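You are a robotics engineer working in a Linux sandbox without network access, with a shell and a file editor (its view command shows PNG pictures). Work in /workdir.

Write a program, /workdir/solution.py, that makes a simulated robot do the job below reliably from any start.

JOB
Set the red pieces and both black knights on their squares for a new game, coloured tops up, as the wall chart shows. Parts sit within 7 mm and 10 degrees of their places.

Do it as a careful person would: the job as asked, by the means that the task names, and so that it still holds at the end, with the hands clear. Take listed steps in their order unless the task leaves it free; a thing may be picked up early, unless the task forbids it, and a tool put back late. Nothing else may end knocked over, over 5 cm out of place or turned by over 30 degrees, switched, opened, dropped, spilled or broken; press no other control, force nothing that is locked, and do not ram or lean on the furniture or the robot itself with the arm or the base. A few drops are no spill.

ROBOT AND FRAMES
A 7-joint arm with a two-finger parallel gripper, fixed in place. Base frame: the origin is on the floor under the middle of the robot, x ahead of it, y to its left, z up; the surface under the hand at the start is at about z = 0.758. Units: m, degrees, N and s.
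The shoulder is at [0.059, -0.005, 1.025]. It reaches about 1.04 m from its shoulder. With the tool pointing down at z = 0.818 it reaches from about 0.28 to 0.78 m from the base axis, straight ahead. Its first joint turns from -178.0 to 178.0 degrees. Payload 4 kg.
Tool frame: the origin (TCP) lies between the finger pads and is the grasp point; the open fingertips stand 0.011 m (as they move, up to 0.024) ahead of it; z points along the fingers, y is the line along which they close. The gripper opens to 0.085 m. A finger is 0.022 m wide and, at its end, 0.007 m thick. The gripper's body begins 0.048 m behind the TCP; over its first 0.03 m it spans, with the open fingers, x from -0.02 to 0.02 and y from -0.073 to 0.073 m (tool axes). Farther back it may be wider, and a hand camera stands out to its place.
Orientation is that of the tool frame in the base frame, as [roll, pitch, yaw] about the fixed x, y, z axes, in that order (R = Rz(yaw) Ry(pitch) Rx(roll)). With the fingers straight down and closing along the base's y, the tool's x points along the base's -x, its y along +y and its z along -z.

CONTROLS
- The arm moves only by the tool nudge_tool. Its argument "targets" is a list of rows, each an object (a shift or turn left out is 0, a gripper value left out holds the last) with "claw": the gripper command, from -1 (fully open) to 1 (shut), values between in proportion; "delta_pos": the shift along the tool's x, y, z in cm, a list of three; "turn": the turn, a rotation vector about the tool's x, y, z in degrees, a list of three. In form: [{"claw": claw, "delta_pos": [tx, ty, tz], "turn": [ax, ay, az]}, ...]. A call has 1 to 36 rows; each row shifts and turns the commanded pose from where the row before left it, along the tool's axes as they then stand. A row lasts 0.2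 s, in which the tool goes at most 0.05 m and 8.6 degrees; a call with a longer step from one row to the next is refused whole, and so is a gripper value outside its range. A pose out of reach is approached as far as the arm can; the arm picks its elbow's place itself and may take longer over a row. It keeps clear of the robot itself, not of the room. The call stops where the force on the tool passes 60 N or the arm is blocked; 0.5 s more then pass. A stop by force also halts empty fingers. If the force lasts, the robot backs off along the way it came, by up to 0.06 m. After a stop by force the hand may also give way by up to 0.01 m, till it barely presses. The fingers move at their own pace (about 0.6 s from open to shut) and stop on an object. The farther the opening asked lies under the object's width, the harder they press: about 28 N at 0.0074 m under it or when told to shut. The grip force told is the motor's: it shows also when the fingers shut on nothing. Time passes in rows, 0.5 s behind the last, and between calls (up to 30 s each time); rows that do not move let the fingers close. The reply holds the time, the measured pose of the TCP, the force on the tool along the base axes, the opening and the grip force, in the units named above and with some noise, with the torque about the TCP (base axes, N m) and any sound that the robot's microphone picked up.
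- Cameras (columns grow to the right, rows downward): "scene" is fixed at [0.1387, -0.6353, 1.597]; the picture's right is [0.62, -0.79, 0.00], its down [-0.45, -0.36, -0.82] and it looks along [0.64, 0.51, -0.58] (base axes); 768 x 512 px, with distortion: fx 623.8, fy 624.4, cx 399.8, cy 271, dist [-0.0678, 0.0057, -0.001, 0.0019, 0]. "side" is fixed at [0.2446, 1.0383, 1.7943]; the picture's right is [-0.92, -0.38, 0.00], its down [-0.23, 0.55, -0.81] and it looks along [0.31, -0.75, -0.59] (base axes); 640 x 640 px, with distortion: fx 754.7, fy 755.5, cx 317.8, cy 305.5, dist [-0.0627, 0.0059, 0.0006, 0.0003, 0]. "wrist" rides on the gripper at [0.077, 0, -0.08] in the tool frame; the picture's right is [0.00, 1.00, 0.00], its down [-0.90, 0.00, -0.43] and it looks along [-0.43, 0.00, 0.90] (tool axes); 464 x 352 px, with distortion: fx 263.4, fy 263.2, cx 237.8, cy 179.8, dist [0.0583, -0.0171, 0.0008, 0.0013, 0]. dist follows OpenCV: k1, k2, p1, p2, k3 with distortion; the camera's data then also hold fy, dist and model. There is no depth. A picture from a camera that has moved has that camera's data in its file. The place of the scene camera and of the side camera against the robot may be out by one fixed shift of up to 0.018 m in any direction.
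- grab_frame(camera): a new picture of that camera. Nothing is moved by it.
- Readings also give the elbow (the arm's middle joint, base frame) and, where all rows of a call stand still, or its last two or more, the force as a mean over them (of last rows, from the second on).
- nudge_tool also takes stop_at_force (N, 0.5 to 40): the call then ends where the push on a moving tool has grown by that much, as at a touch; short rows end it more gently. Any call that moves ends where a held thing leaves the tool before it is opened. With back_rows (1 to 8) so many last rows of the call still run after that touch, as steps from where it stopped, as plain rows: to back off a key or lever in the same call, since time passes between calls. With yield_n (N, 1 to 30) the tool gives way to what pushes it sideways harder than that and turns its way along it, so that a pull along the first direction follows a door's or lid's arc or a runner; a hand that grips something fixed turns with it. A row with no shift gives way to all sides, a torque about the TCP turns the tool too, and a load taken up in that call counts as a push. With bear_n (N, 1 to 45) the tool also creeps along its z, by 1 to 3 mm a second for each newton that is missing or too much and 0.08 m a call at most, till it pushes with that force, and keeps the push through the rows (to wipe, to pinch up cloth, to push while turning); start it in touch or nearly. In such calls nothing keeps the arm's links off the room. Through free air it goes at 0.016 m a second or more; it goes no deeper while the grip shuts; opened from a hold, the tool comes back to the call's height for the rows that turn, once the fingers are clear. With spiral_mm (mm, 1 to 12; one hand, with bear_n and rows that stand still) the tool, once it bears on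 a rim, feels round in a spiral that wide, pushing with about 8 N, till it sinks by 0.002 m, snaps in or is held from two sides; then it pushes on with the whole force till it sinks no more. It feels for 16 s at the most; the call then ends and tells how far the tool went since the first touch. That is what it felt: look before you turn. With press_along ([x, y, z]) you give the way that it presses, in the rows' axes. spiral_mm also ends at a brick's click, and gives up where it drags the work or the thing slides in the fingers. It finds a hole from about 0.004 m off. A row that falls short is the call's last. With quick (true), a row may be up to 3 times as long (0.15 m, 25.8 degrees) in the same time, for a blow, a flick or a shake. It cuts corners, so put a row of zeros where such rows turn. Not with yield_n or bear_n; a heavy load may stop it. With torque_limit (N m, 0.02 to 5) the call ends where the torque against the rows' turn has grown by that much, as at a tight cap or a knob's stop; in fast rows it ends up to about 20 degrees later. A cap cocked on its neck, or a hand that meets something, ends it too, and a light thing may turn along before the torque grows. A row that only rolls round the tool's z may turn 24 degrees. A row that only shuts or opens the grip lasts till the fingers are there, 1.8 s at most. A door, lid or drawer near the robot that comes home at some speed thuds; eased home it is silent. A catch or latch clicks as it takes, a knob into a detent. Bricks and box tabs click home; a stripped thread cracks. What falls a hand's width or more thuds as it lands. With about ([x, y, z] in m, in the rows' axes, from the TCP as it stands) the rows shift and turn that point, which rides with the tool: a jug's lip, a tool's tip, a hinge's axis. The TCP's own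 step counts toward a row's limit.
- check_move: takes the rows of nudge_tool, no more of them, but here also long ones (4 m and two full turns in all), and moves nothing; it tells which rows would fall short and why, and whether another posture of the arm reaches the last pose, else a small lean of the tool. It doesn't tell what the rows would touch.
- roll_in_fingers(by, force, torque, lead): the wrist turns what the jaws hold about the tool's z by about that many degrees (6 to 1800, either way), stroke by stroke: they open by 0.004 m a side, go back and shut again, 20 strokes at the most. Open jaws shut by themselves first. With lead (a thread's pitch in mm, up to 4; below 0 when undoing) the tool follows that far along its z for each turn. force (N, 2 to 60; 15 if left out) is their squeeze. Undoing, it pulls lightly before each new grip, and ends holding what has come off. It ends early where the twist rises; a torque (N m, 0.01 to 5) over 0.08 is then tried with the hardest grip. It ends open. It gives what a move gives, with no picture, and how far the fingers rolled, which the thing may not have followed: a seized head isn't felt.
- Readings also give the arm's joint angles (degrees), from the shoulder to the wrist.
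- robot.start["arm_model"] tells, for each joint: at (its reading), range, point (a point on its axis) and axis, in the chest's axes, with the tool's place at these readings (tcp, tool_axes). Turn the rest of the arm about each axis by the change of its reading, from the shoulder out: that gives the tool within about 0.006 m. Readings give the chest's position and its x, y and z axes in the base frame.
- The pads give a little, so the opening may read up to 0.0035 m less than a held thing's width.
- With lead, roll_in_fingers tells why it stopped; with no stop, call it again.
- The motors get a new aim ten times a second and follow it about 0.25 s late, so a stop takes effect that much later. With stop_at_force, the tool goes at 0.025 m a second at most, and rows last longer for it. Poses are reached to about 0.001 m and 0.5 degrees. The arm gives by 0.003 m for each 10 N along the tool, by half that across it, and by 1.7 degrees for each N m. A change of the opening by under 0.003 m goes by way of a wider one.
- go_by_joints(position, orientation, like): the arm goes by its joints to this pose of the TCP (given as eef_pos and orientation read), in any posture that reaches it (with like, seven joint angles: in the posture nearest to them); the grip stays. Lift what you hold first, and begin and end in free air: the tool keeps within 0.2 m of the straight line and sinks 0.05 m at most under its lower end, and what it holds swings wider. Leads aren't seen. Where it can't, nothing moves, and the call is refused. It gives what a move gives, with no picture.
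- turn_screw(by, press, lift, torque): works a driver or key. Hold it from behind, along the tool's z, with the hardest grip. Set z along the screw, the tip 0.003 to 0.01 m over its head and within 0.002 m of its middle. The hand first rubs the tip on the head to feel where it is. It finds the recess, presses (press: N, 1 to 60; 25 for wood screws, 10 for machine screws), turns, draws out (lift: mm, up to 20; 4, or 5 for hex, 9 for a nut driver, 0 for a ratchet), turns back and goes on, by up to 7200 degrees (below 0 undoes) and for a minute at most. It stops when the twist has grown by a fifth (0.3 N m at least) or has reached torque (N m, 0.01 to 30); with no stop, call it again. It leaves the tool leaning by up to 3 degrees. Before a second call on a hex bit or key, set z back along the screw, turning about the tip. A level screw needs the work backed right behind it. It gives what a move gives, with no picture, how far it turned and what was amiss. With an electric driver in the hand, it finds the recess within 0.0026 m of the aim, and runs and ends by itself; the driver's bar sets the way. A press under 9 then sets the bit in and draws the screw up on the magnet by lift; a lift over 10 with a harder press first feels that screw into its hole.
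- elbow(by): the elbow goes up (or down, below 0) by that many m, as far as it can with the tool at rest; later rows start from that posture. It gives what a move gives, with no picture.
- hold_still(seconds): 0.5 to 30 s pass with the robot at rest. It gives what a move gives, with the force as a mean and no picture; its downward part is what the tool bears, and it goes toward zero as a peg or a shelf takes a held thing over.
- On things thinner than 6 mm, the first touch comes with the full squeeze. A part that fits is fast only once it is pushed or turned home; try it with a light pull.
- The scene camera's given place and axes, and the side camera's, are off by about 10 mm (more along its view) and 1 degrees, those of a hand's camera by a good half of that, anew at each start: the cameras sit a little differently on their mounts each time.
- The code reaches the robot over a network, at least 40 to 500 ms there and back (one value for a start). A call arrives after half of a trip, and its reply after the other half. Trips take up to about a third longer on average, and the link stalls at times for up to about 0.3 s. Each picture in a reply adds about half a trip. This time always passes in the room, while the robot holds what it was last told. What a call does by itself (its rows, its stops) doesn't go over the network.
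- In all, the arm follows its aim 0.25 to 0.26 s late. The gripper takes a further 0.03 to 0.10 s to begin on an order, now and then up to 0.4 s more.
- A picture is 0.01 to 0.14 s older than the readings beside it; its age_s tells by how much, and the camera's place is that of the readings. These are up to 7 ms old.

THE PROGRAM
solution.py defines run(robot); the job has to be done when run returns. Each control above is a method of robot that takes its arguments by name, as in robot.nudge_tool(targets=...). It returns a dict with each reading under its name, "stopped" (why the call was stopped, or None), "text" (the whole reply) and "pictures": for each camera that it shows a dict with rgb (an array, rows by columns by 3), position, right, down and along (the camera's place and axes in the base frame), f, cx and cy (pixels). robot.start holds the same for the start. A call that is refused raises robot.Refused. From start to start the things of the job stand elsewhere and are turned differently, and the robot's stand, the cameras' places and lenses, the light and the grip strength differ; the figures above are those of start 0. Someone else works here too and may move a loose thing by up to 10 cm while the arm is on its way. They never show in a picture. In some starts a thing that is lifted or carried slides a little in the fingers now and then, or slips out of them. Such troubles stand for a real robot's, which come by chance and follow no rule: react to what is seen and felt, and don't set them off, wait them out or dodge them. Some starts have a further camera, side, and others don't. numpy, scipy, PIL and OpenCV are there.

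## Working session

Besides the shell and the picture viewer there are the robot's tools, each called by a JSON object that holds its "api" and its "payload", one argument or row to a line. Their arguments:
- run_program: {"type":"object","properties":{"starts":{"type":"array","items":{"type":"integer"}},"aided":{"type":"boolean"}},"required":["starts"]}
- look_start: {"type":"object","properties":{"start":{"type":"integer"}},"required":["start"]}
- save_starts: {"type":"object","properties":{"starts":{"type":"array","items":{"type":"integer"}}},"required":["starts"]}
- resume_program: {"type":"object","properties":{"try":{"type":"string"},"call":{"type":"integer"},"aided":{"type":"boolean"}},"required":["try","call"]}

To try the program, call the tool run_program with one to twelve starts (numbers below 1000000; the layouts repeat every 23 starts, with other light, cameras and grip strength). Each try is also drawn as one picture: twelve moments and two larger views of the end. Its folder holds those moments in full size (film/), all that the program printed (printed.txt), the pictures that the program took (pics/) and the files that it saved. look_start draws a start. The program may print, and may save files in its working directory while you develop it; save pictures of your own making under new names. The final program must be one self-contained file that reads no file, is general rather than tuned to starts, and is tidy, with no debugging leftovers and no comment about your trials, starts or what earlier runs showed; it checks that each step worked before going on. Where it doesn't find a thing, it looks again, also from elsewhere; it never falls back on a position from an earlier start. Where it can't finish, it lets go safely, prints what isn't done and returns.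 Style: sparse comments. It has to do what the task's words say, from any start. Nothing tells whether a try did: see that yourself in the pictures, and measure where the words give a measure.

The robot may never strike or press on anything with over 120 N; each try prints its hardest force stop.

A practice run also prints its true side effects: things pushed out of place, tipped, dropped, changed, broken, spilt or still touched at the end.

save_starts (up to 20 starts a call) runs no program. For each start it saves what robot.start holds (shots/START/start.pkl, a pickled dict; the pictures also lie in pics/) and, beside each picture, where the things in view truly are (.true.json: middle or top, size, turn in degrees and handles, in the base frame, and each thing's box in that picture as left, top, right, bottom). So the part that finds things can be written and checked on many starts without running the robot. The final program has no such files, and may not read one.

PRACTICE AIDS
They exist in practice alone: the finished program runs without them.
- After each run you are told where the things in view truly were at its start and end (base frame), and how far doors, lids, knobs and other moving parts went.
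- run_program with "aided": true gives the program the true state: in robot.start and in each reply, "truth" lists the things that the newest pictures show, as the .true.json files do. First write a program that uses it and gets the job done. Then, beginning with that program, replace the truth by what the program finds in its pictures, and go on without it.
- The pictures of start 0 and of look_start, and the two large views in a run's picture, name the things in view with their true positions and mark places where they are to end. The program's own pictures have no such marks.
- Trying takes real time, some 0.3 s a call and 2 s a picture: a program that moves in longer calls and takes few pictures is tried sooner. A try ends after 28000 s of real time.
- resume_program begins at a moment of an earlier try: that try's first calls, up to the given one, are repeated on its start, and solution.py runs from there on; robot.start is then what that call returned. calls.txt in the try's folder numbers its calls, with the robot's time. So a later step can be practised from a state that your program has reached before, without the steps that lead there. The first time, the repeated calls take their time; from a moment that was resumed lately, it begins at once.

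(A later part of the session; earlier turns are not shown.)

```bash
cd /workdir && ls && wc -l src/*.py && cat build.py && cat src/a_head.py src/b_kinds.py
```

```text
build.py
cal1.py
cal2.py
col.py
dev_desk.py
dev_drop.py
dev_hide.py
dev_hide2.py
dev_resume.py
dev_resume19.py
kin.py
lg.py
mont.py
old_f_job.txt
pics
probe_base.py
runs
shots
show.py
solution.py
src
src_bak1
start0
state13.pkl
summ.py
t10.py
t11.py
t12.py
t13.py
t14.py
t15.py
t16.py
t17.py
t18.py
t19.py
t2.py
t20.py
t21.py
t22.py
t23.py
t3.py
t4.py
t5.py
t6.py
t7.py
t8.py
t9.py
t_plan.py
t_vis.py
v
   42 src/a_head.py
   58 src/b_kinds.py
  297 src/c_view.py
  298 src/d_plan.py
   99 src/e_arm.py
  196 src/f_table.py
  380 src/g_job.py
 1370 total
import glob,sys,re
s=''.join(open(f).read() for f in sorted(glob.glob('/workdir/src/*.py')))
if 'final' in sys.argv:
    s=''.join(l for l in s.splitlines(True) if '#DBG' not in l)
else:
    s+='''

np.set_printoptions(precision=1,suppress=True,linewidth=200)
_LOG=[];_J=[]
def dbg(*a): _LOG.append(' '.join(str(x) for x in a).replace('np.float64','').replace('array',''))
_run=run
_print=print
def print(*a): _print(*a);dbg('PRINT',*a)
_init=Job.__init__
def _i(self,robot): _init(self,robot);_J.append(self)
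Job.__init__=_i
_pic=Job.picture
_P=[]
def _p(self):
    p=_pic(self);_P.append((p,{k:v for k,v in self.arm.reply.items() if k!='pictures'},self.arm.pose,self.held.kind.name if self.held else None));dbg('   pic',len(_P)-1);return p
Job.picture=_p
def run(robot):
    import pickle
    try: _run(robot)
    finally:
        open('dbg.txt','w').write('\\n'.join(_LOG))
        j=_J[0]
        pickle.dump({'mount':j.mount,'board':j.table and np.r_[j.table.board.origin,j.table.board.yaw],'pieces':j.table and [(p.kind.name,p.foot,p.yaw,p.lying,p.votes) for p in j.table.pieces],'pics':[(dict(p,rgb=cv2.imencode('.png',p['rgb'])[1]),r,tuple(q),h) for p,r,q,h in _P]},open('log.pkl','wb'))
'''
for a in sys.argv[1:]:
    if a.endswith('.py'): s+=open(a).read()
open('/workdir/solution.py','w').write(s)
"""Sets up the chess board as the wall chart shows, guided by the wrist camera.

Lengths are in metres and angles in radians. The board's frame has its origin on the fold,
x towards file A (away from the robot) and y towards rank 1 (black).
"""
from collections import Counter, namedtuple
from contextlib import suppress
from dataclasses import dataclass, replace
from itertools import product

import cv2
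import numpy as np
from scipy.optimize import least_squares
from scipy.spatial.transform import Rotation

DEG = np.pi / 180
UP = np.array([0.0, 0.0, 1.0])

MAT_Z = 0.758
MAT_THICKNESS = 0.018
SQUARE = 0.028
FOLD = 0.0035
BOARD_HALF = 0.123
BOARD_THICKNESS = 0.019

SHOULDER = np.array([0.06, 0.0, 1.025])
UPPER_ARM, FOREARM, HAND = 0.421, 0.314, 0.31
VIEWING_REACH = 0.92
TIP = 0.024
FINGER_HALF = 0.011
FULL_OPENING = 0.085
CAMERA = np.array([0.077, 0.0, -0.08])
CLEAR_SIGHT = np.array([-0.26, 0.0, 0.966])

# Aims on the board, with the hand's yaw and lean in degrees; unlike leans tell the camera's depth from the board's.
CALIBRATION_VIEWS = ((0.03, -0.05, 0, 20), (0.0, -0.05, 60, 0), (0.0, -0.05, 75, 40), (-0.04, -0.05, 0, -5),
                     (0.0, -0.06, -50, 0), (-0.02, -0.06, -60, 35), (0.0, -0.14, 0, 15))
BOARD_SURVEY = ((0.08, 0.04), (-0.07, 0.04), (-0.07, -0.06), (0.08, -0.06))
SURVEY = ((0.07, 0.22), (-0.09, 0.22), (-0.07, 0.0), (0.08, 0.0), (0.08, -0.27), (-0.1, -0.27))
# Where to view a fallen piece from: degrees from the way its top points, and how far ahead of that top.
FALLEN_VIEWS = ((0, 0.11), (0, 0.075), (25, 0.11), (-25, 0.11), (50, 0.11), (-50, 0.11))
ROUNDS = 3

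class Kind:
    """A prism with a coloured top; its faces are given as they point on the chart."""

    def __init__(self, name, height, faces, apothems, symmetry, hue, saturation):
        self.name, self.height, self.symmetry = name, height, symmetry * DEG
        self.hue, self.saturation = hue, saturation
        self.faces = np.array(faces) * DEG
        self.apothems = np.resize(apothems, len(faces))
        normals = heading(self.faces)[:, :2]
        self.corners = np.array([np.linalg.solve(normals[[k - 1, k]], self.apothems[[k - 1, k]])
                                 for k in range(len(faces))])
        self.radius = np.linalg.norm(self.corners, axis=1).max()
        # When it lies on a face: the axis's height, the width, and the corners downward and sideways from the axis.
        self.rest, self.girth = self.apothems[0], self.span(self.faces[0] + 90 * DEG)[0]
        self.section = self.corners @ turn(UP * self.faces[0])[:2, :2]

    def outside(self, points, yaw):
        """How far points (from the prism's axis) lie outside its walls."""
        return (points[..., :2] @ heading(self.faces + yaw)[:, :2].T - self.apothems).max(-1)

    def span(self, angle):
        """The width along a direction, and how far the middle of that width is from the axis."""
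        reach = self.corners @ heading(angle)[:2]
        return reach.max() - reach.min(), (reach.max() + reach.min()) / 2


def heading(angle):
    return np.stack([np.cos(angle), np.sin(angle), np.zeros_like(angle)], -1)


def bearing(vector):
    return np.arctan2(vector[1], vector[0])


def turn(vector):
    return Rotation.from_rotvec(vector).as_matrix()


def wrap(angle, period=2 * np.pi):
    return (angle + period / 2) % period - period / 2


def segment_distance(point, a, b):
    """How far a point is from the line between a and b, as seen from above."""
    point, along = (point - a)[:2], (b - a)[:2]
    return np.linalg.norm(point - along * np.clip(point @ along / max(along @ along, 1e-12), 0, 1))


PAWN = Kind("pawn", 0.0295, range(0, 360, 15), 0.0092, 15, (58, 90), (110, 255))
ROOK = Kind("rook", 0.035, range(0, 360, 90), 0.0095, 90, (91, 111), (120, 255))
KNIGHT = Kind("knight", 0.040, range(36, 360, 72), 0.0088, 72, (112, 134), (110, 255))
BISHOP = Kind("bishop", 0.040, range(0, 360, 45), (0.0092, 0.0105), 90, (22, 38), (100, 255))
QUEEN = Kind("queen", 0.046, range(0, 360, 60), 0.0092, 60, (140, 171), (35, 160))
KING = Kind("king", 0.051, range(0, 360, 45), 0.0095, 45, (165, 177), (161, 255))
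KINDS = (PAWN, ROOK, KNIGHT, BISHOP, QUEEN, KING)
BACK_RANK = (ROOK, KNIGHT, BISHOP, QUEEN, KING, BISHOP, KNIGHT, ROOK)
```

```bash
cd /workdir && cat src/f_table.py
```

```text
@dataclass(eq=False)
class Slot:
    """Where a piece belongs. A preset's piece stands there already and is only put back if it is upset."""

    name: str
    kind: Kind
    red: bool
    foot: np.ndarray
    yaw: float
    preset: bool
    tries: int = 0


def make_slots(board):
    """From the far file to the near one, so that each piece finds room for the fingers beside it."""
    order = [(1, 1), (6, 1)]
    order += [(file, rank) for file in range(8) for rank in ((7, 8) if file in (3, 4) else (8, 7))]
    presets = [square for square in product(range(8), (1, 2)) if square not in order]
    return [Slot("ABCDEFGH"[file] + str(rank), PAWN if rank in (2, 7) else BACK_RANK[file], rank > 4,
                 board.square(file, rank), board.yaw, (file, rank) in presets) for file, rank in order + presets]


class Table:
    """What is known of the pieces. places are spots on the mat where pieces have stood."""

    def __init__(self, board):
        self.board, self.floor, self.slots = board, board.origin[2] - BOARD_THICKNESS, make_slots(board)
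        self.pieces, self.places, self.lost_at, self.looks = [], [], {}, 0

    def on_board(self, point):
        return self.board.outside(point) < 0

    def on_red_side(self, point):
        return (point - self.board.origin) @ self.board.axes[:, 1] < 0

    def nearest(self, point, within):
        near = [p for p in self.pieces if not p.lying and np.linalg.norm((p.foot - point)[:2]) < within]
        return min(near, key=lambda p: np.linalg.norm((p.foot - point)[:2]), default=None)

    def occupant(self, slot):
        piece = self.nearest(slot.foot, SQUARE / 2)
        return piece if piece and piece.kind is slot.kind and piece.red == slot.red else None

    def is_done(self, slot, shift=0.0045, twist=7 * DEG):
        piece = self.occupant(slot)
        if piece is None or slot.preset:
            return piece is not None
        return np.linalg.norm(piece.foot - slot.foot) < shift and (
            slot.kind is PAWN or abs(wrap(piece.yaw - slot.yaw, slot.kind.symmetry)) < twist)

    def spares(self, slot):
        """The standing pieces that could fill a slot, the farthest from the robot first."""
        if self.occupant(slot):
            return [self.occupant(slot)]
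        taken = [self.occupant(other) for other in self.slots]
        return sorted((p for p in self.pieces if p.kind is slot.kind and p.red == slot.red
                       and not p.lying and p not in taken), key=lambda p: -np.hypot(*p.foot[:2]))

    def missing(self):
        """The kinds and colours of the pieces whose whereabouts aren't known, with their counts."""
        return Counter((s.kind, s.red) for s in self.slots) - Counter((p.kind, p.red) for p in self.pieces)

    def free_spots(self, near, without=None):
        spots = self.places + [self.board.square(file, rank) for file in range(8) for rank in (4, 5)]
        spots = [spot for spot in spots if all(p.gap_to(spot) > 0.03 for p in self.pieces if p is not without)]
        return sorted(spots, key=lambda spot: np.linalg.norm(spot - near))

    def bounds(self):
        points = [*self.board.corners(), *self.places, *(p.foot for p in self.pieces)]
        return np.min(points, 0), np.max(points, 0)

    def shadows(self, without=None):
        def box(low, high, border):
            (x0, y0), (x1, y1) = low[:2] - border, high[:2] + border
            return np.array([[x0, y0], [x1, y0], [x1, y1], [x0, y1]])

        floors = [(box(*self.bounds(), 0.09), self.floor)]
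        if without and without.ground < self.floor - 0.005:
            floors.append((box(without.middle, without.middle, 0.05), without.ground))
        things = [p.shadow() for p in self.pieces if p is not without]
        return floors + sorted(things + [(self.board.corners()[:, :2], self.board.origin[2])], key=lambda s: s[1])

    def forget(self, piece):
        self.pieces = [p for p in self.pieces if p is not piece]
        self.lost_at[piece.kind] = piece.foot

    def add(self, piece):
        """Notes a piece; until its wall is seen, its colour is that of the one missing, or else of its side."""
        colours = [red for kind, red in self.missing() if kind is piece.kind]
        red = colours[0] if len(colours) == 1 else self.on_red_side(piece.foot)
        piece.votes = 0.25 if red else -0.25
        self.pieces.append(piece)
        if piece.foot[2] == self.floor:
            self.places.append(piece.foot)

    def grounds(self, view, blob, height):
        """The levels of the board, the mat or the desk that a blob may be that high above."""
        for ground in (self.board.origin[2], self.floor):
            below = view.meet(blob.middle, UP * (ground + height)) - UP * height
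            if self.on_board(below) == (ground > self.floor):
                off_mat = self.board.outside(below) > 0.04 and is_bare_desk(view, below)
                yield ground - MAT_THICKNESS if off_mat else ground

    def standing(self, view, blob):
        """The upright piece whose top a blob is, with the fit; None if it is no such top."""
        for ground in self.grounds(view, blob, blob.kind.height):
            cap = fit_outline(blob.kind, view.meet(blob.rays, UP * (ground + blob.kind.height))[:, :2])
            if 0.96 < cap.scale < 1.08 and cap.cover >= 0.5:
                return Piece(blob.kind, np.r_[cap.centre, ground], cap.yaw), cap
        return None

    def update(self, view, blobs, clear_rows):
        """Takes in the standing pieces of a picture in which nothing hides the upper clear_rows."""
        self.looks += 1
        for found, cap in filter(None, (self.standing(view, blob) for blob in blobs)):
            whole = cap.cover >= 0.85 and cap.purity >= 0.5
            piece = self.nearest(found.foot, 0.012 if whole else 0.004)
            if piece is None or piece.kind is not found.kind:
                if not whole or cap.purity < 0.8:
                    continue
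                self.pieces = [p for p in self.pieces if p.gap_to(found.foot) > 0.003]
                piece = found
                self.add(piece)
            doubt = 0.025 * np.sum((found.top - view.origin) ** 2)
            moved = np.linalg.norm(found.foot - piece.foot) > doubt + piece.doubt + 0.001
            turned = abs(wrap(found.yaw - piece.yaw, piece.kind.symmetry)) > 8 * DEG
            if whole and (doubt < max(1.5 * piece.doubt, 0.0012) or moved or turned):
                piece.foot, piece.yaw, piece.doubt = found.foot, found.yaw, doubt
            if not self.on_board(piece.foot):
                piece.votes += redness(view, piece)
            piece.seen = self.looks
        for piece in [p for p in self.pieces if p.seen < self.looks and self.must_show(view, p, clear_rows)]:
            dbg("gone", piece.kind.name, piece.foot * 1000)  #DBG
            self.forget(piece)

    def fallen(self, view, blob, fit, colours):
        """The lying piece of one of these colours that a blob may belong to, with how well that fits, or None."""
        kind, upright = blob.kind, [p for p in self.pieces if not p.lying]
        if any(p.gap_to(view.meet(blob.middle, point)) < 0 for p in upright for point in (p.top, p.middle)):
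            return None
        for ground in self.grounds(view, blob, kind.rest):
            cap = fit(view, blob, ground)
            if cap is None:
                continue
            piece = Piece(kind, np.r_[cap.centre, ground + kind.rest] - heading(cap.yaw) * kind.height, cap.yaw, True)
            supported = self.on_board(piece.middle) == (ground > self.floor)
            if supported and all(piece.gap_to(p.foot) > 0.004 for p in upright):
                wall = max(redness(view, piece) * (1 if red else -1) for red in colours)
                return piece, (cap.cover + cap.purity) / 2 + 0.15 * wall
        return None

    def bodies(self, view):
        """Where the missing red pieces may lie, judged by their walls alone, each with how well that fits."""
        blobs = [blob for kind, red in self.missing() if red for blob in find_red_bodies(view, kind)]
        return list(filter(None, (self.fallen(view, blob, fit_fallen_body, [True]) for blob in blobs)))

    def adopt(self, bodies):
        """Takes the best fitting bodies for the pieces whose tops haven't shown."""
        for piece, quality in sorted(bodies, key=lambda fit: -fit[1]):
            apart = all(p.gap_to(piece.middle) > 0.004 for p in self.pieces)
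            if quality > 0.8 and apart and (piece.kind, True) in self.missing():
                self.pieces.append(replace(piece, votes=1.0, top_hidden=True))
                dbg("fallen body", piece.kind.name, piece.middle * 1000, round(piece.yaw / DEG), round(quality, 2))  #DBG

    def update_fallen(self, view):
        """Takes in the lying pieces of the latest picture, as far as such are known or pieces are missing."""
        wanted = set(self.missing()) | {(p.kind, p.red) for p in self.pieces if p.lying}
        for kind in KINDS:
            colours = [red for red in (True, False) if (kind, red) in wanted]
            blobs = find_shaded_blobs(view, kind) if colours else []
            fits = filter(None, (self.fallen(view, blob, fit_fallen_top, colours) for blob in blobs))
            for found, quality in sorted(fits, key=lambda fit: -fit[1]):
                known = (p for p in self.pieces if p.lying and p.kind is kind and p.gap_to(found.top) < 0.006)
                piece = next(known, None)
                if piece is None and quality > 0.85 and any(kind is other for other, _ in self.missing()):
                    piece = found
                    self.add(piece)
                    dbg("fallen", kind.name, found.middle * 1000, round(found.yaw / DEG), round(quality, 2))  #DBG
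                if piece and quality > 0.7 and piece.seen < self.looks:
                    piece.foot, piece.yaw, piece.seen, piece.top_hidden = found.foot, found.yaw, self.looks, False
                    piece.votes += redness(view, piece) * (len(colours) > 1)

    def must_show(self, view, piece, clear_rows):
        """Whether the picture would have to show a standing piece's whole top."""
        outline, z = piece.shadow()
        pixels = view.project(np.c_[outline, np.full(len(outline), z)])
        if piece.lying or not view.contains(pixels, 5).all() or pixels[:, 1].max() > clear_rows:
            return False
        for other in self.pieces:
            if other.top[2] > z + 0.002:
                passing = view.meet(piece.top - view.origin, other.top)
                if segment_distance(other.top, piece.top, passing) < 0.002 + other.kind.radius + piece.kind.radius:
                    return False
        return True
```

```bash
cd /workdir && cat src/g_job.py
```

```text
def viewpoint(point, distance, yaw=None, lean=20 * DEG):
    """A pose that shows the point just ahead of the fingers, with their tips well above it."""
    if yaw is None:
        yaw = bearing(point - SHOULDER)
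    poses = []
    for tried in np.arange(-15, 41, 5) * DEG:
        axes = Pose(point, yaw, tried).axes
        sight, tips = axes @ CLEAR_SIGHT, axes @ ([0, 0, TIP] - CAMERA)
        away = max(distance, (tips[2] - 0.075) / sight[2])
        poses.append(Pose(point - axes @ CAMERA - away * sight, yaw, tried))
    return min(poses, key=lambda pose: min(pose.strain(), 99) + 3 * abs(pose.lean - lean))


class Job:
    def __init__(self, robot):
        self.robot, self.arm = robot, Arm(robot)
        self.mount, self.table = np.zeros(6), None
        self.held = self.grip = None
        self.round, self.raisings, self.given_up = 0, Counter(), Counter()

    # Seeing

    def picture(self):
        return self.robot.grab_frame(camera="wrist")["pictures"]["wrist"]

    def locate_board(self):
        pictures = self.robot.start.get("pictures", {})
        guesses = (find_board(View(pictures[name])) for name in ("scene", "side") if name in pictures)
        guess = next((board.origin for board in guesses if board), None)
        sweep = [np.array([x, y, MAT_Z]) for x in (0.68, 0.5) for y in (0.0, 0.25, -0.25, 0.45, -0.45)]
        for point in sweep if guess is None else [guess] + sweep:
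            try:
                self.arm.move((viewpoint(point, 0.3), 0.04))
                board = find_board(View(self.picture()))
                if board and self.calibrate(board):
                    return
            except Mishap as mishap:
                print(f"looking for the board: {mishap}")
                self.arm.move((self.arm.pose.shifted(UP * 0.05), 0.02))
                self.arm.unwind()
        raise Mishap("the board wasn't found")

    def calibrate(self, board):
        """Views the board from several sides, which gives both its place and the camera's true mount."""
        pictures = []
        for u, v, yaw, lean in CALIBRATION_VIEWS:
            self.arm.move((viewpoint(board.point(u, v), 0.2, board.yaw + yaw * DEG, lean * DEG), 0.04))
            pictures.append(self.picture())
        mount, board, counts = calibrate(pictures, board)
        dbg("calibration", mount[:3] * 1000, mount[3:] / DEG, board.origin * 1000, round(board.yaw / DEG, 2), counts)  #DBG
        if sum(count >= 10 for count in counts) < len(counts) - 1:
            return False
        self.mount, self.table = mount, Table(board)
        return True

    def look(self):
        """Takes a picture into the table; returns the view and the blobs that may be the held piece's top."""
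        view, arm = View(self.picture(), self.mount), self.arm
        blobs = find_blobs(view)
        in_hand = [blob for blob in blobs if self.held and self.is_in_hand(view, blob)]
        clear_rows = 0 if self.held else view.project(arm.position + arm.axes @ [FINGER_HALF, 0, TIP])[1] - 8
        self.table.update(view, [blob for blob in blobs if all(blob is not own for own in in_hand)], clear_rows)
        return view, in_hand

    def is_in_hand(self, view, blob):
        centre = view.meet(blob.middle, self.arm.position, self.arm.axes[:, 0])
        _, across, ahead = (centre - self.arm.position) @ self.arm.axes
        return blob.kind is self.held.kind and abs(across) < 0.006 and -0.025 < ahead < 0.06

    def look_at(self, point, distance=0.19, lean=20 * DEG):
        beyond = max(np.hypot(*point[:2]) - VIEWING_REACH, 0)
        pose = viewpoint(point - beyond * heading(bearing(point)), distance, lean=lean)
        if pose.strain() < np.inf:
            self.arm.opening = FULL_OPENING
            self.travel(pose)
        return self.look()[0]

    def survey(self, spots):
        for u, v in spots:
            self.look_at(self.table.board.point(u, v), 0.26)
        dbg("survey", len(self.table.pieces), [(k.name, r, n) for (k, r), n in self.table.missing().items()])  #DBG

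    def search(self):
        """Looks for the missing pieces, standing or fallen: around where they were lost, then all over.

        A fallen piece's top only shows from the side it points to, so each round looks from other places.
        """
        table, phase = self.table, self.round / ROUNDS
        low, high = table.bounds()
        rings = [radius * heading((k + phase) * 360 * DEG / count)
                 for radius, count in ((0.0, 1), (0.1, 6), (0.16, 9)) for k in range(count)]
        near = [(kind, place + offset) for kind, place in table.lost_at.items() for offset in rings]
        grid = [(None, np.array([x, y, table.floor])) for x in np.linspace(low[0] - 0.06 * phase, high[0] + 0.09, 5)
                for y in np.arange(low[1] - 0.05 - 0.1 * phase, high[1] + 0.1, 0.1)]
        bodies = []
        for kind, point in near + grid:
            if any(kind in (None, wanted) for wanted, _ in table.missing() - self.given_up):
                dbg("search", point * 1000, [(k.name, r, n) for (k, r), n in table.missing().items()])  #DBG
                view = self.look_at(np.clip(point, low - 0.06, high + [0.09, 0.06, 0]), 0.21)
                table.update_fallen(view)
                bodies += table.bodies(view)
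        table.adopt(bodies)
        self.given_up = table.missing()

    def face(self, piece, side, ahead):
        """Looks at a lying piece's top; towards the robot the camera is brought by leaning the hand."""
        way, outward = heading(piece.yaw + side), heading(bearing(piece.top - SHOULDER))
        back = max(-way @ outward, 0) * ahead / 0.11
        view = self.look_at(piece.top + ahead * way + 0.088 * back * outward, lean=(20 + 15 * back) * DEG)
        self.table.update_fallen(view)

    def confirm(self, piece):
        if piece.lying:
            for side, ahead in FALLEN_VIEWS:
                self.face(piece, side * DEG, ahead)
                if piece.seen == self.table.looks:
                    break
        else:
            self.look_at(piece.top)
        if piece.seen < self.table.looks:
            self.table.forget(piece)
            raise Mishap(f"the {piece.kind.name} is no longer where it was")

    # Moving

    def safe_level(self, start, end):
        """The height at which the hand and its load pass over what stands between two poses."""
        table, upright = self.table, self.held and not self.held.lying
        tops = [p.top[2] for p in table.pieces if segment_distance(p.foot, start.position, end.position) < 0.075]
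        top = max(tops + [table.board.origin[2]]) if upright else table.board.origin[2] + KING.height
        load = self.grip.place.position[2] - self.grip.goal.ground if self.held else 0
        return top + 0.012 + max(load, TIP + 0.003)

    def hover(self, pose):
        return pose.shifted(UP * max(self.safe_level(pose, pose) - pose.position[2], 0))

    def travel(self, pose):
        """Up, across and down; a lean that is steep or can't be kept all the way is only held above its own end."""
        start = self.arm.pose
        level = self.safe_level(start, pose)
        above = [end.shifted(UP * max(level - end.position[2], 0)) for end in (start, pose)]
        leanings = ([end._replace(lean=lean) for lean in (end.lean, 20 * DEG, 0.0) if lean < 45 * DEG] for end in above)
        eased = min(product(*leanings), key=lambda middle: out_of_reach([above[0], *middle, above[1]]))
        across = 0.024 if self.held else 0.04
        legs, last = [], start
        for end, step in zip([above[0], *eased, above[1], pose], (0.012, across, across, across, 0.015)):
            if np.linalg.norm(end.position - last.position) > 0.0005 or end[1:] != last[1:]:
                legs.append((end, step))
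                last = end
        self.arm.move(*legs)

    def rise(self):
        self.arm.move((self.arm.pose.shifted(UP * 0.022), 0.006))
        self.arm.move((self.hover(self.arm.pose), 0.012))

    def last_look(self, piece, pose):
        """Checks from just above a standing piece that it is still there and free; returns the corrected pose."""
        arm, table, planned = self.arm, self.table, replace(piece)
        if arm.descend(pose.shifted(UP * (piece.top[2] + 0.02 + TIP - pose.position[2]))):
            raise Mishap("the fingers met something on their way down")
        arm.settle(0.002)
        self.look()
        shift, twist = piece.foot - planned.foot, wrap(piece.yaw - planned.yaw, piece.kind.symmetry)
        dbg("  hover shift", shift * 1000, round(twist / DEG, 1), piece.seen == table.looks)  #DBG
        if piece.seen < table.looks:
            table.forget(piece)
        if piece.seen < table.looks or np.linalg.norm(shift) > 0.003 or abs(twist) > 8 * DEG:
            raise Mishap(f"the {piece.kind.name} is no longer where it was")
        if not Relief(table.shadows(piece), 0).admits_hand(pose.shifted(shift), arm.opening):
            raise Mishap(f"something now stands too close to the {piece.kind.name}")
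        return pose.shifted(shift)

    def pick(self, piece, grip):
        arm = self.arm
        arm.opening = grip.width + 2 * grip.gap
        self.travel(self.hover(grip.pick))
        if arm.descend(grip.pick if piece.lying else self.last_look(piece, grip.pick)):
            raise Mishap("the fingers met something on their way down")
        arm.settle(0.0017)
        arm.set_opening(grip.width - 0.009)
        dbg("  gripped", arm.width, "of", round(grip.width, 4), arm.reply["finger_force"])  #DBG
        self.table.forget(piece)
        if not -0.0045 < arm.width - grip.width < 0.003:
            arm.set_opening(grip.width + 2 * grip.gap)
            raise Mishap(f"the fingers didn't close on the {piece.kind.name}")
        self.held, self.grip = piece, grip

    def held_miss(self, goal):
        """How far the top of the held piece, which touches down, is beside the goal's."""
        view, blobs = self.look()
        caps = [fit_outline(goal.kind, view.meet(blob.rays, goal.top)[:, :2]) for blob in blobs]
        cap = max(caps, key=lambda cap: cap.cover, default=None)
        if cap: dbg("  down", (cap.centre - goal.foot[:2]) * 1000, round(cap.scale, 3), round(cap.cover, 2))  #DBG
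        if cap is None or cap.cover < 0.55:
            return np.zeros(3)
        if cap.scale > 1.09:
            raise Mishap(f"the {goal.kind.name} came down on something")
        return np.r_[cap.centre - goal.foot[:2], 0]

    def place(self):
        """Sets the held piece down by touch, makes up for its slide in the fingers, lets go and looks."""
        arm, table, grip = self.arm, self.table, self.grip
        goal, pose, name = grip.goal, grip.place, grip.goal.kind.name
        release = grip.width + 2 * grip.release_gap
        self.travel(self.hover(pose))
        self.look()
        relief = Relief(table.shadows(), 0)
        if not (relief.admits_piece(goal) and relief.admits_hand(pose, release)):
            raise Mishap(f"something is in the way of the {name}")
        arm.settle(0.0015)
        for attempt in range(3):
            if not arm.descend(pose, feel=0.008):
                raise Mishap(f"the {name} didn't touch down")
            dbg("  touch dz", round((arm.position[2] - pose.position[2]) * 1000, 1))  #DBG
            arm.rest()
            if not self.still_holds():
                raise Mishap(f"the {name} slipped out")
            miss = np.zeros(3) if self.held.lying else self.held_miss(goal)
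            pose = pose._replace(position=np.r_[(arm.pose.position - miss)[:2], pose.position[2]])
            if np.linalg.norm(miss) < 0.0016 or attempt == 2 or not relief.admits_hand(pose, release):
                break
            raised = arm.pose.shifted(UP * 0.004)
            arm.move((raised, 0.003), (raised.shifted(-miss), 0.002))
        piece, was_lying = replace(goal, foot=goal.foot + miss, votes=self.held.votes), self.held.lying
        arm.set_opening(release)
        self.held = None
        table.pieces.append(piece)
        self.rise()
        if not was_lying:
            self.look()
        if piece.seen < table.looks:
            self.confirm(piece)
        dbg("  after", (piece.foot - goal.foot) * 1000, round(wrap(piece.yaw - goal.yaw, goal.kind.symmetry) / DEG, 1), piece.seen == table.looks)  #DBG

    def still_holds(self):
        if self.held and self.arm.width < self.grip.width - 0.005:
            self.table.lost_at[self.held.kind] = np.r_[self.arm.position[:2], self.table.floor]
            self.held = None
        return self.held is not None

    def put_down(self):
        """Sets what is held on a free spot or, failing that, on what lies straight below."""
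        table, grip = self.table, self.grip
        for spot in table.free_spots(self.arm.position)[:3]:
            shift = spot - np.r_[grip.goal.middle[:2], grip.goal.ground]
            goal = replace(grip.goal, foot=grip.goal.foot + shift)
            self.grip = grip._replace(place=grip.place.shifted(shift), goal=goal)
            if self.grip.place.working_strain() < np.inf and self.still_holds():
                try:
                    return self.place()
                except Mishap as mishap:
                    print(mishap)
        if self.still_holds():
            self.arm.descend(self.arm.pose.shifted(UP * (table.floor - self.arm.position[2])))
            self.arm.set_opening(grip.width + 0.006)
            self.held = None

    def recover(self):
        self.arm.rest()
        if self.still_holds():
            self.put_down()
        self.rise()
        if self.arm.is_wound():
            self.arm.move((self.arm.pose.shifted(UP * 0.08), 0.02))
            self.arm.unwind()

    # Deciding

    def transfer(self, piece, grip):
        if grip:
            dbg(f"  plan {piece.foot * 1000} score {grip.cost:.1f} depth {piece.top[2] - (grip.pick.position + TIP * grip.pick.axes[:, 2])[2]:.3f} lean {grip.pick.lean / DEG:.0f} yaw {grip.pick.yaw / DEG:.0f}>{grip.place.yaw / DEG:.0f} gaps {grip.gap} {grip.release_gap} goal {grip.goal.foot * 1000} {grip.goal.yaw / DEG:.0f} {grip.goal.lying} {grip.place.lean / DEG:.0f}")  #DBG
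            self.pick(piece, grip)
            self.place()
        return grip is not None

    def set_aside(self, piece):
        self.confirm(piece)
        goals = [Goal(Piece(piece.kind, spot, yaw), 0) for spot in self.table.free_spots(piece.foot)[:4]
                 for yaw in np.arange(0, piece.kind.symmetry, 30 * DEG)]
        return bool(goals) and self.transfer(piece, plan_grip(piece, goals, self.table.shadows(piece)))

    def make_room(self, piece, centre):
        """Sets one of the pieces around a point aside."""
        table = self.table
        fixed = [piece] + [table.occupant(slot) for slot in table.slots if slot.preset]
        neighbours = [p for p in table.pieces if p not in fixed and not p.lying and p.gap_to(centre) < 0.1]
        if not any(self.set_aside(p) for p in sorted(neighbours, key=lambda p: p.gap_to(centre))[:8]):
            raise Mishap("the fingers find no room")

    def raise_up(self, piece):
        table = self.table
        dbg("== raise", piece.kind.name, self.arm.reply["time_s"])  #DBG
        if not piece.top_hidden:
            self.confirm(piece)
        spots = table.free_spots(piece.foot, piece)
        if not (spots and self.transfer(piece, Raising(piece.kind, spots, table.shadows(piece)).plan(piece))):
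            self.make_room(piece, piece.middle)

    def fill(self, slot):
        """One step towards a filled slot: the piece itself is set there, or room is made for that."""
        table = self.table
        dbg("==", slot.name, self.arm.reply["time_s"])  #DBG
        if any(p.doubt > 0.0015 for p in table.pieces if p.gap_to(slot.foot) < 0.03):
            self.look_at(slot.foot + UP * slot.kind.height)
        spares = table.spares(slot)
        for other in table.pieces:
            if other not in spares[:1] and other.gap_to(slot.foot) < 0.009 and not other.lying:
                return self.set_aside(other)
        for piece in spares:
            self.confirm(piece)
            if piece.red != slot.red or table.is_done(slot):
                return
            if self.transfer(piece, plan_grip(piece, goals_near(slot.kind, slot.foot, slot.yaw), table.shadows(piece))):
                return
        for piece in spares[:1]:
            crowded = any(p.gap_to(piece.foot) < 0.028 for p in table.pieces if p is not piece)
            if not (crowded and self.set_aside(piece)):
                self.make_room(piece, piece.foot if crowded else slot.foot)

    def attempt(self, name, step, *arguments):
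        try:
            step(*arguments)
        except Mishap as mishap:
            print(f"{name}: {mishap}")
            spot = np.r_[self.arm.position[:2], self.table.floor]
            self.recover()
            self.look_at(spot, 0.26)

    def gather(self):
        """Finds what is missing and stands up what has fallen."""
        while True:
            self.attempt("search", self.search)
            fallen = [p for p in self.table.pieces if p.lying and self.raisings[p.kind] < 6]
            if not fallen:
                return
            piece = min(fallen, key=lambda p: self.raisings[p.kind])
            self.raisings[piece.kind] += 1
            self.attempt(f"fallen {piece.kind.name}", self.raise_up, piece)

    def work(self):
        self.arm.unwind()
        self.locate_board()
        table = self.table
        self.attempt("survey", self.survey, SURVEY)
        while self.round < ROUNDS:
            self.gather()
            for slot in table.slots:
                while not table.is_done(slot) and table.spares(slot) and slot.tries < 8:
                    slot.tries += 1
                    self.attempt(slot.name, self.fill, slot)
                    self.gather()
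            self.attempt("survey", self.survey, BOARD_SURVEY)
            if all(table.is_done(slot) for slot in table.slots):
                return
            self.given_up.clear()
            self.raisings.clear()
            self.round += 1

    def report(self):
        slots = self.table.slots if self.table else []
        undone = [f"{s.kind.name} on {s.name}" for s in slots if not self.table.is_done(s, 0.0065, 9.5 * DEG)]
        if slots and not undone:
            print("All pieces stand on their squares.")
        else:
            print("Not done:", ", ".join(undone) or "no piece was set")


def run(robot):
    job = Job(robot)
    try:
        job.work()
    except Exception as fault:
        print(f"Stopping: {fault}")
        import traceback; dbg(traceback.format_exc())  #DBG
        with suppress(Mishap):
            if job.table:
                job.recover()
    job.report()
```

```bash
cd /workdir && cat src/c_view.py
```

```text
class View:
    """A picture with its camera; mount is the camera's shift and turn from its given place."""

    def __init__(self, picture, mount=np.zeros(6)):
        self.rgb = np.ascontiguousarray(picture["rgb"])
        self.hsv = cv2.cvtColor(cv2.GaussianBlur(self.rgb, (0, 0), 0.7), cv2.COLOR_RGB2HSV)
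        given = Rotation.from_matrix(np.array([picture[k] for k in ("right", "down", "along")]).T)
        self.origin = np.array(picture["position"]) + given.apply(mount[:3])
        self.axes = given.as_matrix() @ turn(mount[3:])
        self.focal = np.array([picture["f"], picture.get("fy", picture["f"])])
        self.centre = np.array([picture["cx"], picture["cy"]])
        self.dist = np.array(picture.get("dist", np.zeros(5)), float)

    def project(self, points):
        local = (points - self.origin) @ self.axes
        x, y = np.moveaxis(np.clip(local[..., :2] / np.maximum(local[..., 2:], 1e-3), -2, 2), -1, 0)
        k1, k2, p1, p2, k3 = self.dist
        r = x * x + y * y
        s = 1 + r * (k1 + r * (k2 + r * k3))
        bent = [x * s + 2 * p1 * x * y + p2 * (r + 2 * x * x), y * s + p1 * (r + 2 * y * y) + 2 * p2 * x * y]
        return np.stack(bent, -1) * self.focal + self.centre

    def rays(self, pixels):
        flat = ((pixels - self.centre) / self.focal).reshape(-1, 1, 2)
        flat = cv2.undistortPoints(flat, np.eye(3), self.dist)[:, 0]
        return np.c_[flat, np.ones(len(flat))] @ self.axes.T

    def meet(self, rays, point, normal=UP):
        return self.origin + rays * ((point - self.origin) @ normal / (rays @ normal))[..., None]

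    def contains(self, pixels, border):
        return ((pixels >= border) & (pixels <= np.array(self.rgb.shape[1::-1]) - 1 - border)).all(-1)

    def colours(self, pixels):
        grid = np.atleast_2d(pixels).reshape(-1, pixels.shape[-2], 2).astype(np.float32)
        found = cv2.remap(self.rgb.astype(np.float32), grid, None, cv2.INTER_LINEAR)
        return found.reshape(*pixels.shape[:-1], 3)


class Board:
    def __init__(self, x, y, z, yaw):
        self.origin, self.yaw = np.array([x, y, z]), yaw
        self.axes = turn(UP * yaw)

    def point(self, u, v):
        return self.origin + np.stack([u, v, np.zeros_like(u)], -1) @ self.axes.T

    def square(self, file, rank):
        """The middle of a square; file 0 is A."""
        return self.point((3.5 - file) * SQUARE, (4.5 - rank) * SQUARE + np.sign(4.5 - rank) * FOLD / 2)

    def crossings(self):
        """The inner corners of the red half."""
        u, v = np.meshgrid(np.arange(-3, 4) * SQUARE, -np.arange(1, 4) * SQUARE - FOLD / 2)
        return self.point(u.ravel(), v.ravel())

    def corners(self):
        return self.point(*BOARD_HALF * np.array([[1, 1, -1, -1], [1, -1, -1, 1]]))

    def outside(self, points):
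        return np.abs((points - self.origin) @ self.axes)[..., :2].max(-1) - BOARD_HALF


def find_board(view):
    """Matches the squares' pattern in the picture as seen from above; None if it isn't there."""
    step, z = 0.002, MAT_Z + BOARD_THICKNESS
    xs, ys = np.arange(0.2, 1.15, step), np.arange(-0.7, 0.7, step)
    grid = np.stack(np.broadcast_arrays(xs[:, None], ys[None, :], z), -1)
    r, g, b = np.moveaxis(view.colours(view.project(grid)), -1, 0)
    dark = (r > 50) & (r > 1.5 * g) & (r > 1.5 * b)
    light = (g > 90) & (r > 0.92 * g) & (r < 1.3 * g)
    signal = light.astype(np.float32) - dark
    x, y = np.meshgrid(*[np.arange(-80, 81) * step] * 2, indexing="ij")
    best = (0.0, None)
    for yaw in np.arange(-40, 41, 2) * DEG:
        u, v = x * np.cos(yaw) + y * np.sin(yaw), y * np.cos(yaw) - x * np.sin(yaw)
        v = v - np.sign(v) * FOLD / 2
        pattern = -np.sign(np.sin(np.pi * u / SQUARE) * np.sin(np.pi * v / SQUARE))
        pattern = (pattern * (np.maximum(abs(u), abs(v)) < 4 * SQUARE)).astype(np.float32)
        match = cv2.matchTemplate(signal, pattern, cv2.TM_CCORR) / np.abs(pattern).sum()
        i, j = np.unravel_index(match.argmax(), match.shape)
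        if match[i, j] > best[0]:
            best = (match[i, j], Board(xs[i + 80], ys[j + 80], z, yaw))
    return best[1] if best[0] > 0.4 else None


def find_crossings(view, board):
    """The numbers and exact pixels of the board's crossings that the picture shows."""
    green = view.rgb[:, :, 1].astype(np.float32)
    saddle = np.array([[1, 1, 0], [-1, -1, 0], [1, -1, 0], [-1, 1, 0]]) @ board.axes.T * 0.005
    shifts = np.stack(np.meshgrid(*[np.arange(-0.012, 0.0121, 0.001)] * 2, [0.0]), -1).reshape(-1, 3)
    numbers, pixels = [], []
    for number, point in enumerate(board.crossings()):
        tried = view.project(point + shifts[:, None] + saddle)
        a, b, c, d = view.colours(tried)[..., 1].T
        contrast = abs(a + b - c - d) / 2 - abs(a - b) - abs(c - d)
        good = contrast > max(0.8 * contrast.max(), 45)
        if not good.any() or shifts[good].std(0).max() > 0.004:
            continue
        guess = view.project(point + shifts[good].mean(0))
        if view.contains(guess, 9):
            exact = cv2.cornerSubPix(green, np.float32([[guess]]), (5, 5), (-1, -1), (3, 30, 0.01))[0, 0]
            if np.linalg.norm(exact - guess) < 3.5:
                numbers.append(number)
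                pixels.append(exact)
    return np.array(numbers, int), np.reshape(pixels, (-1, 2))


def calibrate(pictures, board):
    """The wrist camera's mount and the board's place, and each picture's count of matching crossings."""
    x = np.r_[np.zeros(6), board.origin, board.yaw]
    scale = np.r_[[0.006] * 3, [0.012] * 3, 0.02, 0.02, 0.005, 0.02]
    start = x.copy()
    for _ in range(2):
        seen = [find_crossings(View(picture, x[:6]), Board(*x[6:])) for picture in pictures]

        def misses(x):
            points = Board(*x[6:]).crossings()
            return [View(picture, x[:6]).project(points[numbers]) - pixels
                    for picture, (numbers, pixels) in zip(pictures, seen)]

        def residuals(x):
            return np.r_[np.concatenate(misses(x)).ravel(), 0.3 * (x - start) / scale]

        x = least_squares(residuals, x, loss="soft_l1", f_scale=0.4, x_scale=scale).x
    return x[:6], Board(*x[6:]), [int((np.linalg.norm(miss, axis=1) < 1).sum()) for miss in misses(x)]


Blob = namedtuple("Blob", "kind middle rays")
Cap = namedtuple("Cap", "centre yaw scale cover purity")


def without_specks(mask):
    return cv2.morphologyEx(mask.astype(np.uint8), cv2.MORPH_OPEN, np.ones((3, 3), np.uint8)) > 0


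def colour_mask(view, kind, below=0, above=0, deeper=0):
    """Where a kind's colour shows; its range of hues can be stretched and that of saturations shifted."""
    hue, saturation, brightness = np.moveaxis(view.hsv.astype(int), -1, 0)
    lowest, highest = kind.hue[0] - below, kind.hue[1] + above
    return without_specks(((hue - lowest) % 180 <= highest - lowest) & (brightness >= 35)
                          & (saturation >= kind.saturation[0] + deeper) & (saturation <= kind.saturation[1] + deeper))


def blobs_in(view, kind, mask):
    contours, parents = cv2.findContours(mask.astype(np.uint8), cv2.RETR_CCOMP, cv2.CHAIN_APPROX_NONE)
    for number, contour in enumerate(contours):
        if parents[0, number, 3] < 0 and 30 <= cv2.contourArea(contour) < 6000:
            outline = sharpen(view, contour[:, 0].astype(float))
            yield Blob(kind, view.rays(outline.mean(0))[0], view.rays(outline))


def find_blobs(view):
    """Patches in the colours of the pieces' tops, each with the rays through its outline."""
    blobs = []
    for kind in KINDS:
        mask = colour_mask(view, kind)
        # An upright top is brighter than its rim, and its colour is purer than that of what lies behind it.
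        purity, brightness = view.hsv[:, :, 1] * mask, view.hsv[:, :, 2] * mask
        mask &= brightness > 0.7 * cv2.dilate(brightness, np.ones((7, 7), np.uint8))
        mask &= purity > 0.6 * cv2.dilate(cv2.erode(purity, np.ones((3, 3), np.uint8)), np.ones((9, 9), np.uint8))
        blobs += blobs_in(view, kind, mask)
    return blobs


def find_shaded_blobs(view, kind):
    """Patches that may be a fallen piece's top, which is tinged by its surroundings and may be close to a red wall."""
    leeways = (0, 0, 0), (0, -2, 0), (0, -4, 0), (2, 2, 25), (4, 4, 35), (6, 6, 45)
    return [blob for leeway in leeways for blob in blobs_in(view, kind, colour_mask(view, kind, *leeway))]


def find_red_bodies(view, kind):
    """Patches that may be a whole fallen red piece, whose wall is of a purer red than the board's squares."""
    hue, saturation, brightness = np.moveaxis(view.hsv, -1, 0)
    masks = (without_specks(((hue < 5) | (hue > 172)) & (saturation > least) & (brightness > 22))
             for least in (150, 175, 195))
    return [blob for mask in masks for blob in blobs_in(view, kind, mask)
            if len(blob.rays) > 60 and view.contains(view.project(view.origin + blob.rays), 3).all()]


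def sharpen(view, contour):
    """Moves each point of an outline to where the colour has changed half way."""
    along = np.roll(contour, -2, 0) - np.roll(contour, 2, 0)
    outward = along[:, ::-1] * [-1, 1] / np.maximum(np.linalg.norm(along, axis=1, keepdims=True), 1e-6)
    steps = np.arange(-2.5, 3.6, 0.5)
    profile = view.colours(contour[:, None] + outward[:, None] * steps[:, None])
    change = profile[:, -1] - profile[:, 0]
    share = np.einsum("nsc,nc->ns", profile - profile[:, :1], change) / np.maximum((change ** 2).sum(1), 1)[:, None]
    inside = 1 - np.clip((share - 0.2) / 0.6, 0, 1)
    return contour + outward * (steps[0] - 0.25 + 0.5 * inside.sum(1))[:, None]


def fit_outline(kind, points):
    """Fits a kind's outline to a closed line in a plane, which reflections may add to and other things cut.

    cover is the share of the outline that the line traces, purity the share of the line that does so.
    """
    along = np.roll(points, -3, 0) - np.roll(points, 3, 0)
    inward = along[:, ::-1] * [-1, 1] / np.maximum(np.linalg.norm(along, axis=1, keepdims=True), 1e-9)
    votes = points + inward * np.sign(((points.mean(0) - points) * inward).sum()) * kind.rest
    weights = np.exp(-((votes[:, None] - votes) ** 2).sum(-1) / 0.005 ** 2)
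    centre = np.average(votes, 0, weights[weights.sum(1).argmax()])
    yaw = min(np.arange(0, kind.symmetry, 4 * DEG),
              key=lambda yaw: np.minimum(abs(kind.outside(points - centre, yaw)), 0.002).sum())
    scale = 1.0
    for spread in (1.5e-3, 1e-3, 7e-4, 5e-4, 4e-4, 4e-4, 4e-4, 4e-4):
        arms, normals = points - centre, heading(kind.faces + yaw)[:, :2]
        beyond = arms @ normals.T - scale * kind.apothems
        face = beyond.argmax(1)
        miss, n = beyond.max(1), normals[face]
        slopes = np.c_[n, arms[:, 0] * n[:, 1] - arms[:, 1] * n[:, 0], kind.apothems[face]]
        weighted = slopes.T / (1 + (miss / spread / 2) ** 2) ** 2
        step = np.linalg.solve(weighted @ slopes + np.diag([1e-3, 1e-3, 1e-5, 1e-6]), weighted @ miss)
        centre, yaw, scale = centre + step[:2], yaw + step[2], scale + step[3]
    return Cap(centre, wrap(yaw, kind.symmetry), scale, *agreement(arms, miss, 7e-4))


def agreement(arms, miss, within):
    on = arms[abs(miss) < within]
    return len(np.unique(bearing(on.T) // (15 * DEG))) / 24, len(on) / len(arms)


def outside_hull(pixels, points):
    """How far pixels lie outside the convex hull of some points."""
    corners = points[cv2.convexHull(np.float32(points), returnPoints=False)[:, 0]]
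    outward = (np.roll(corners, -1, 0) - corners)[:, ::-1] * [1, -1]
    outward /= np.maximum(np.linalg.norm(outward, axis=1, keepdims=True), 1e-9)
    return ((pixels[:, None] - corners) * outward).sum(-1).max(1)


def rim(kind, centre, yaw):
    """The corners of one end of a lying piece."""
    return centre + kind.section @ np.array([-UP, heading(yaw + 90 * DEG)])


def fit_lying(view, blob, ground, yaws, lengths):
    """Fits the hull of rims at some lengths along a lying piece; gives its centre and yaw and the outline's misses."""
    outline = view.project(view.origin + blob.rays)
    first = view.meet(blob.middle, UP * (ground + blob.kind.rest))

    def misses(x):
        rims = [rim(blob.kind, np.r_[x[:2], first[2]] + length * heading(x[2]), x[2]) for length in lengths]
        return outside_hull(outline, view.project(np.concatenate(rims)))

    guess = min((np.r_[first[:2], yaw] for yaw in bearing(view.origin - first) + yaws),
                key=lambda x: np.minimum(abs(misses(x)), 3).sum())
    x = least_squares(misses, guess, loss="cauchy", x_scale=[0.001, 0.001, 0.05], max_nfev=20).x
    return np.r_[x[:2], first[2]], x[2], misses(x)


def facing(view, point, yaw):
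    """The sine of the angle by which the camera is in front of an upright face."""
    towards = view.origin - point
    return towards @ heading(yaw) / np.linalg.norm(towards)


def fit_fallen_top(view, blob, ground):
    """Fits the top of a lying piece; the yaw is the way that top points. None if it is seen too obliquely."""
    centre, yaw, misses = fit_lying(view, blob, ground, np.arange(-72, 73, 6) * DEG, [0.0])
    if facing(view, centre, yaw) < 0.24:
        return None
    arms = (view.meet(blob.rays, centre, heading(yaw)) - centre) @ np.array([UP, heading(yaw + 90 * DEG)]).T
    return Cap(centre[:2], wrap(yaw), 1.0, *agreement(arms, misses, 1.0))


def fit_fallen_body(view, blob, ground):
    """Fits a whole lying piece, taking either end for its top. None if it is seen end on."""
    half = blob.kind.height / 2
    centre, yaw, misses = fit_lying(view, blob, ground, np.arange(0, 180, 10) * DEG, [-half, half])
    if abs(facing(view, centre, yaw)) > 0.35:
        return None
    arms = view.meet(blob.rays, centre) - centre
    return Cap((centre + half * heading(yaw))[:2], wrap(yaw), 1.0, *agreement(arms, misses, 1.5))


def is_bare_desk(view, point):
    """Whether the ground around a point is light wood rather than the dark mat."""
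    pixels = view.project(point + 0.018 * heading(np.arange(24) * 15 * DEG))
    r, g, b = view.colours(pixels).T
    shown = view.contains(pixels, 1)
    return np.sum(shown & (g > 90) & (r > b + 12)) > max(shown.sum() / 2, 8)


def redness(view, piece):
    """From -1 to 1, how red rather than black the piece's wall looks; 0 if no wall shows."""
    towards = view.origin - piece.top
    if piece.lying:
        around = heading(piece.yaw + 90 * DEG) * np.linspace(-0.004, 0.004, 5)[:, None] + UP * 0.004
    elif (np.hypot(*towards[:2]) - piece.kind.radius) / towards[2] ** 2 > 0.9:
        around = heading(bearing(towards) + np.linspace(-0.6, 0.6, 5)) * 0.009
    else:
        return 0.0
    pixels = view.project(piece.top + around - piece.axis * np.linspace(0.012, 0.022, 4)[:, None, None])
    r, g, b = np.moveaxis(view.colours(pixels), -1, 0)
    red, black = (r > 28) & (r > 2.8 * np.maximum(g, b)), (r < 45) & (r < 1.5 * np.maximum(g, b) + 3)
    return float(np.mean(red * 1.0 - black) * view.contains(pixels, 1).all())
```

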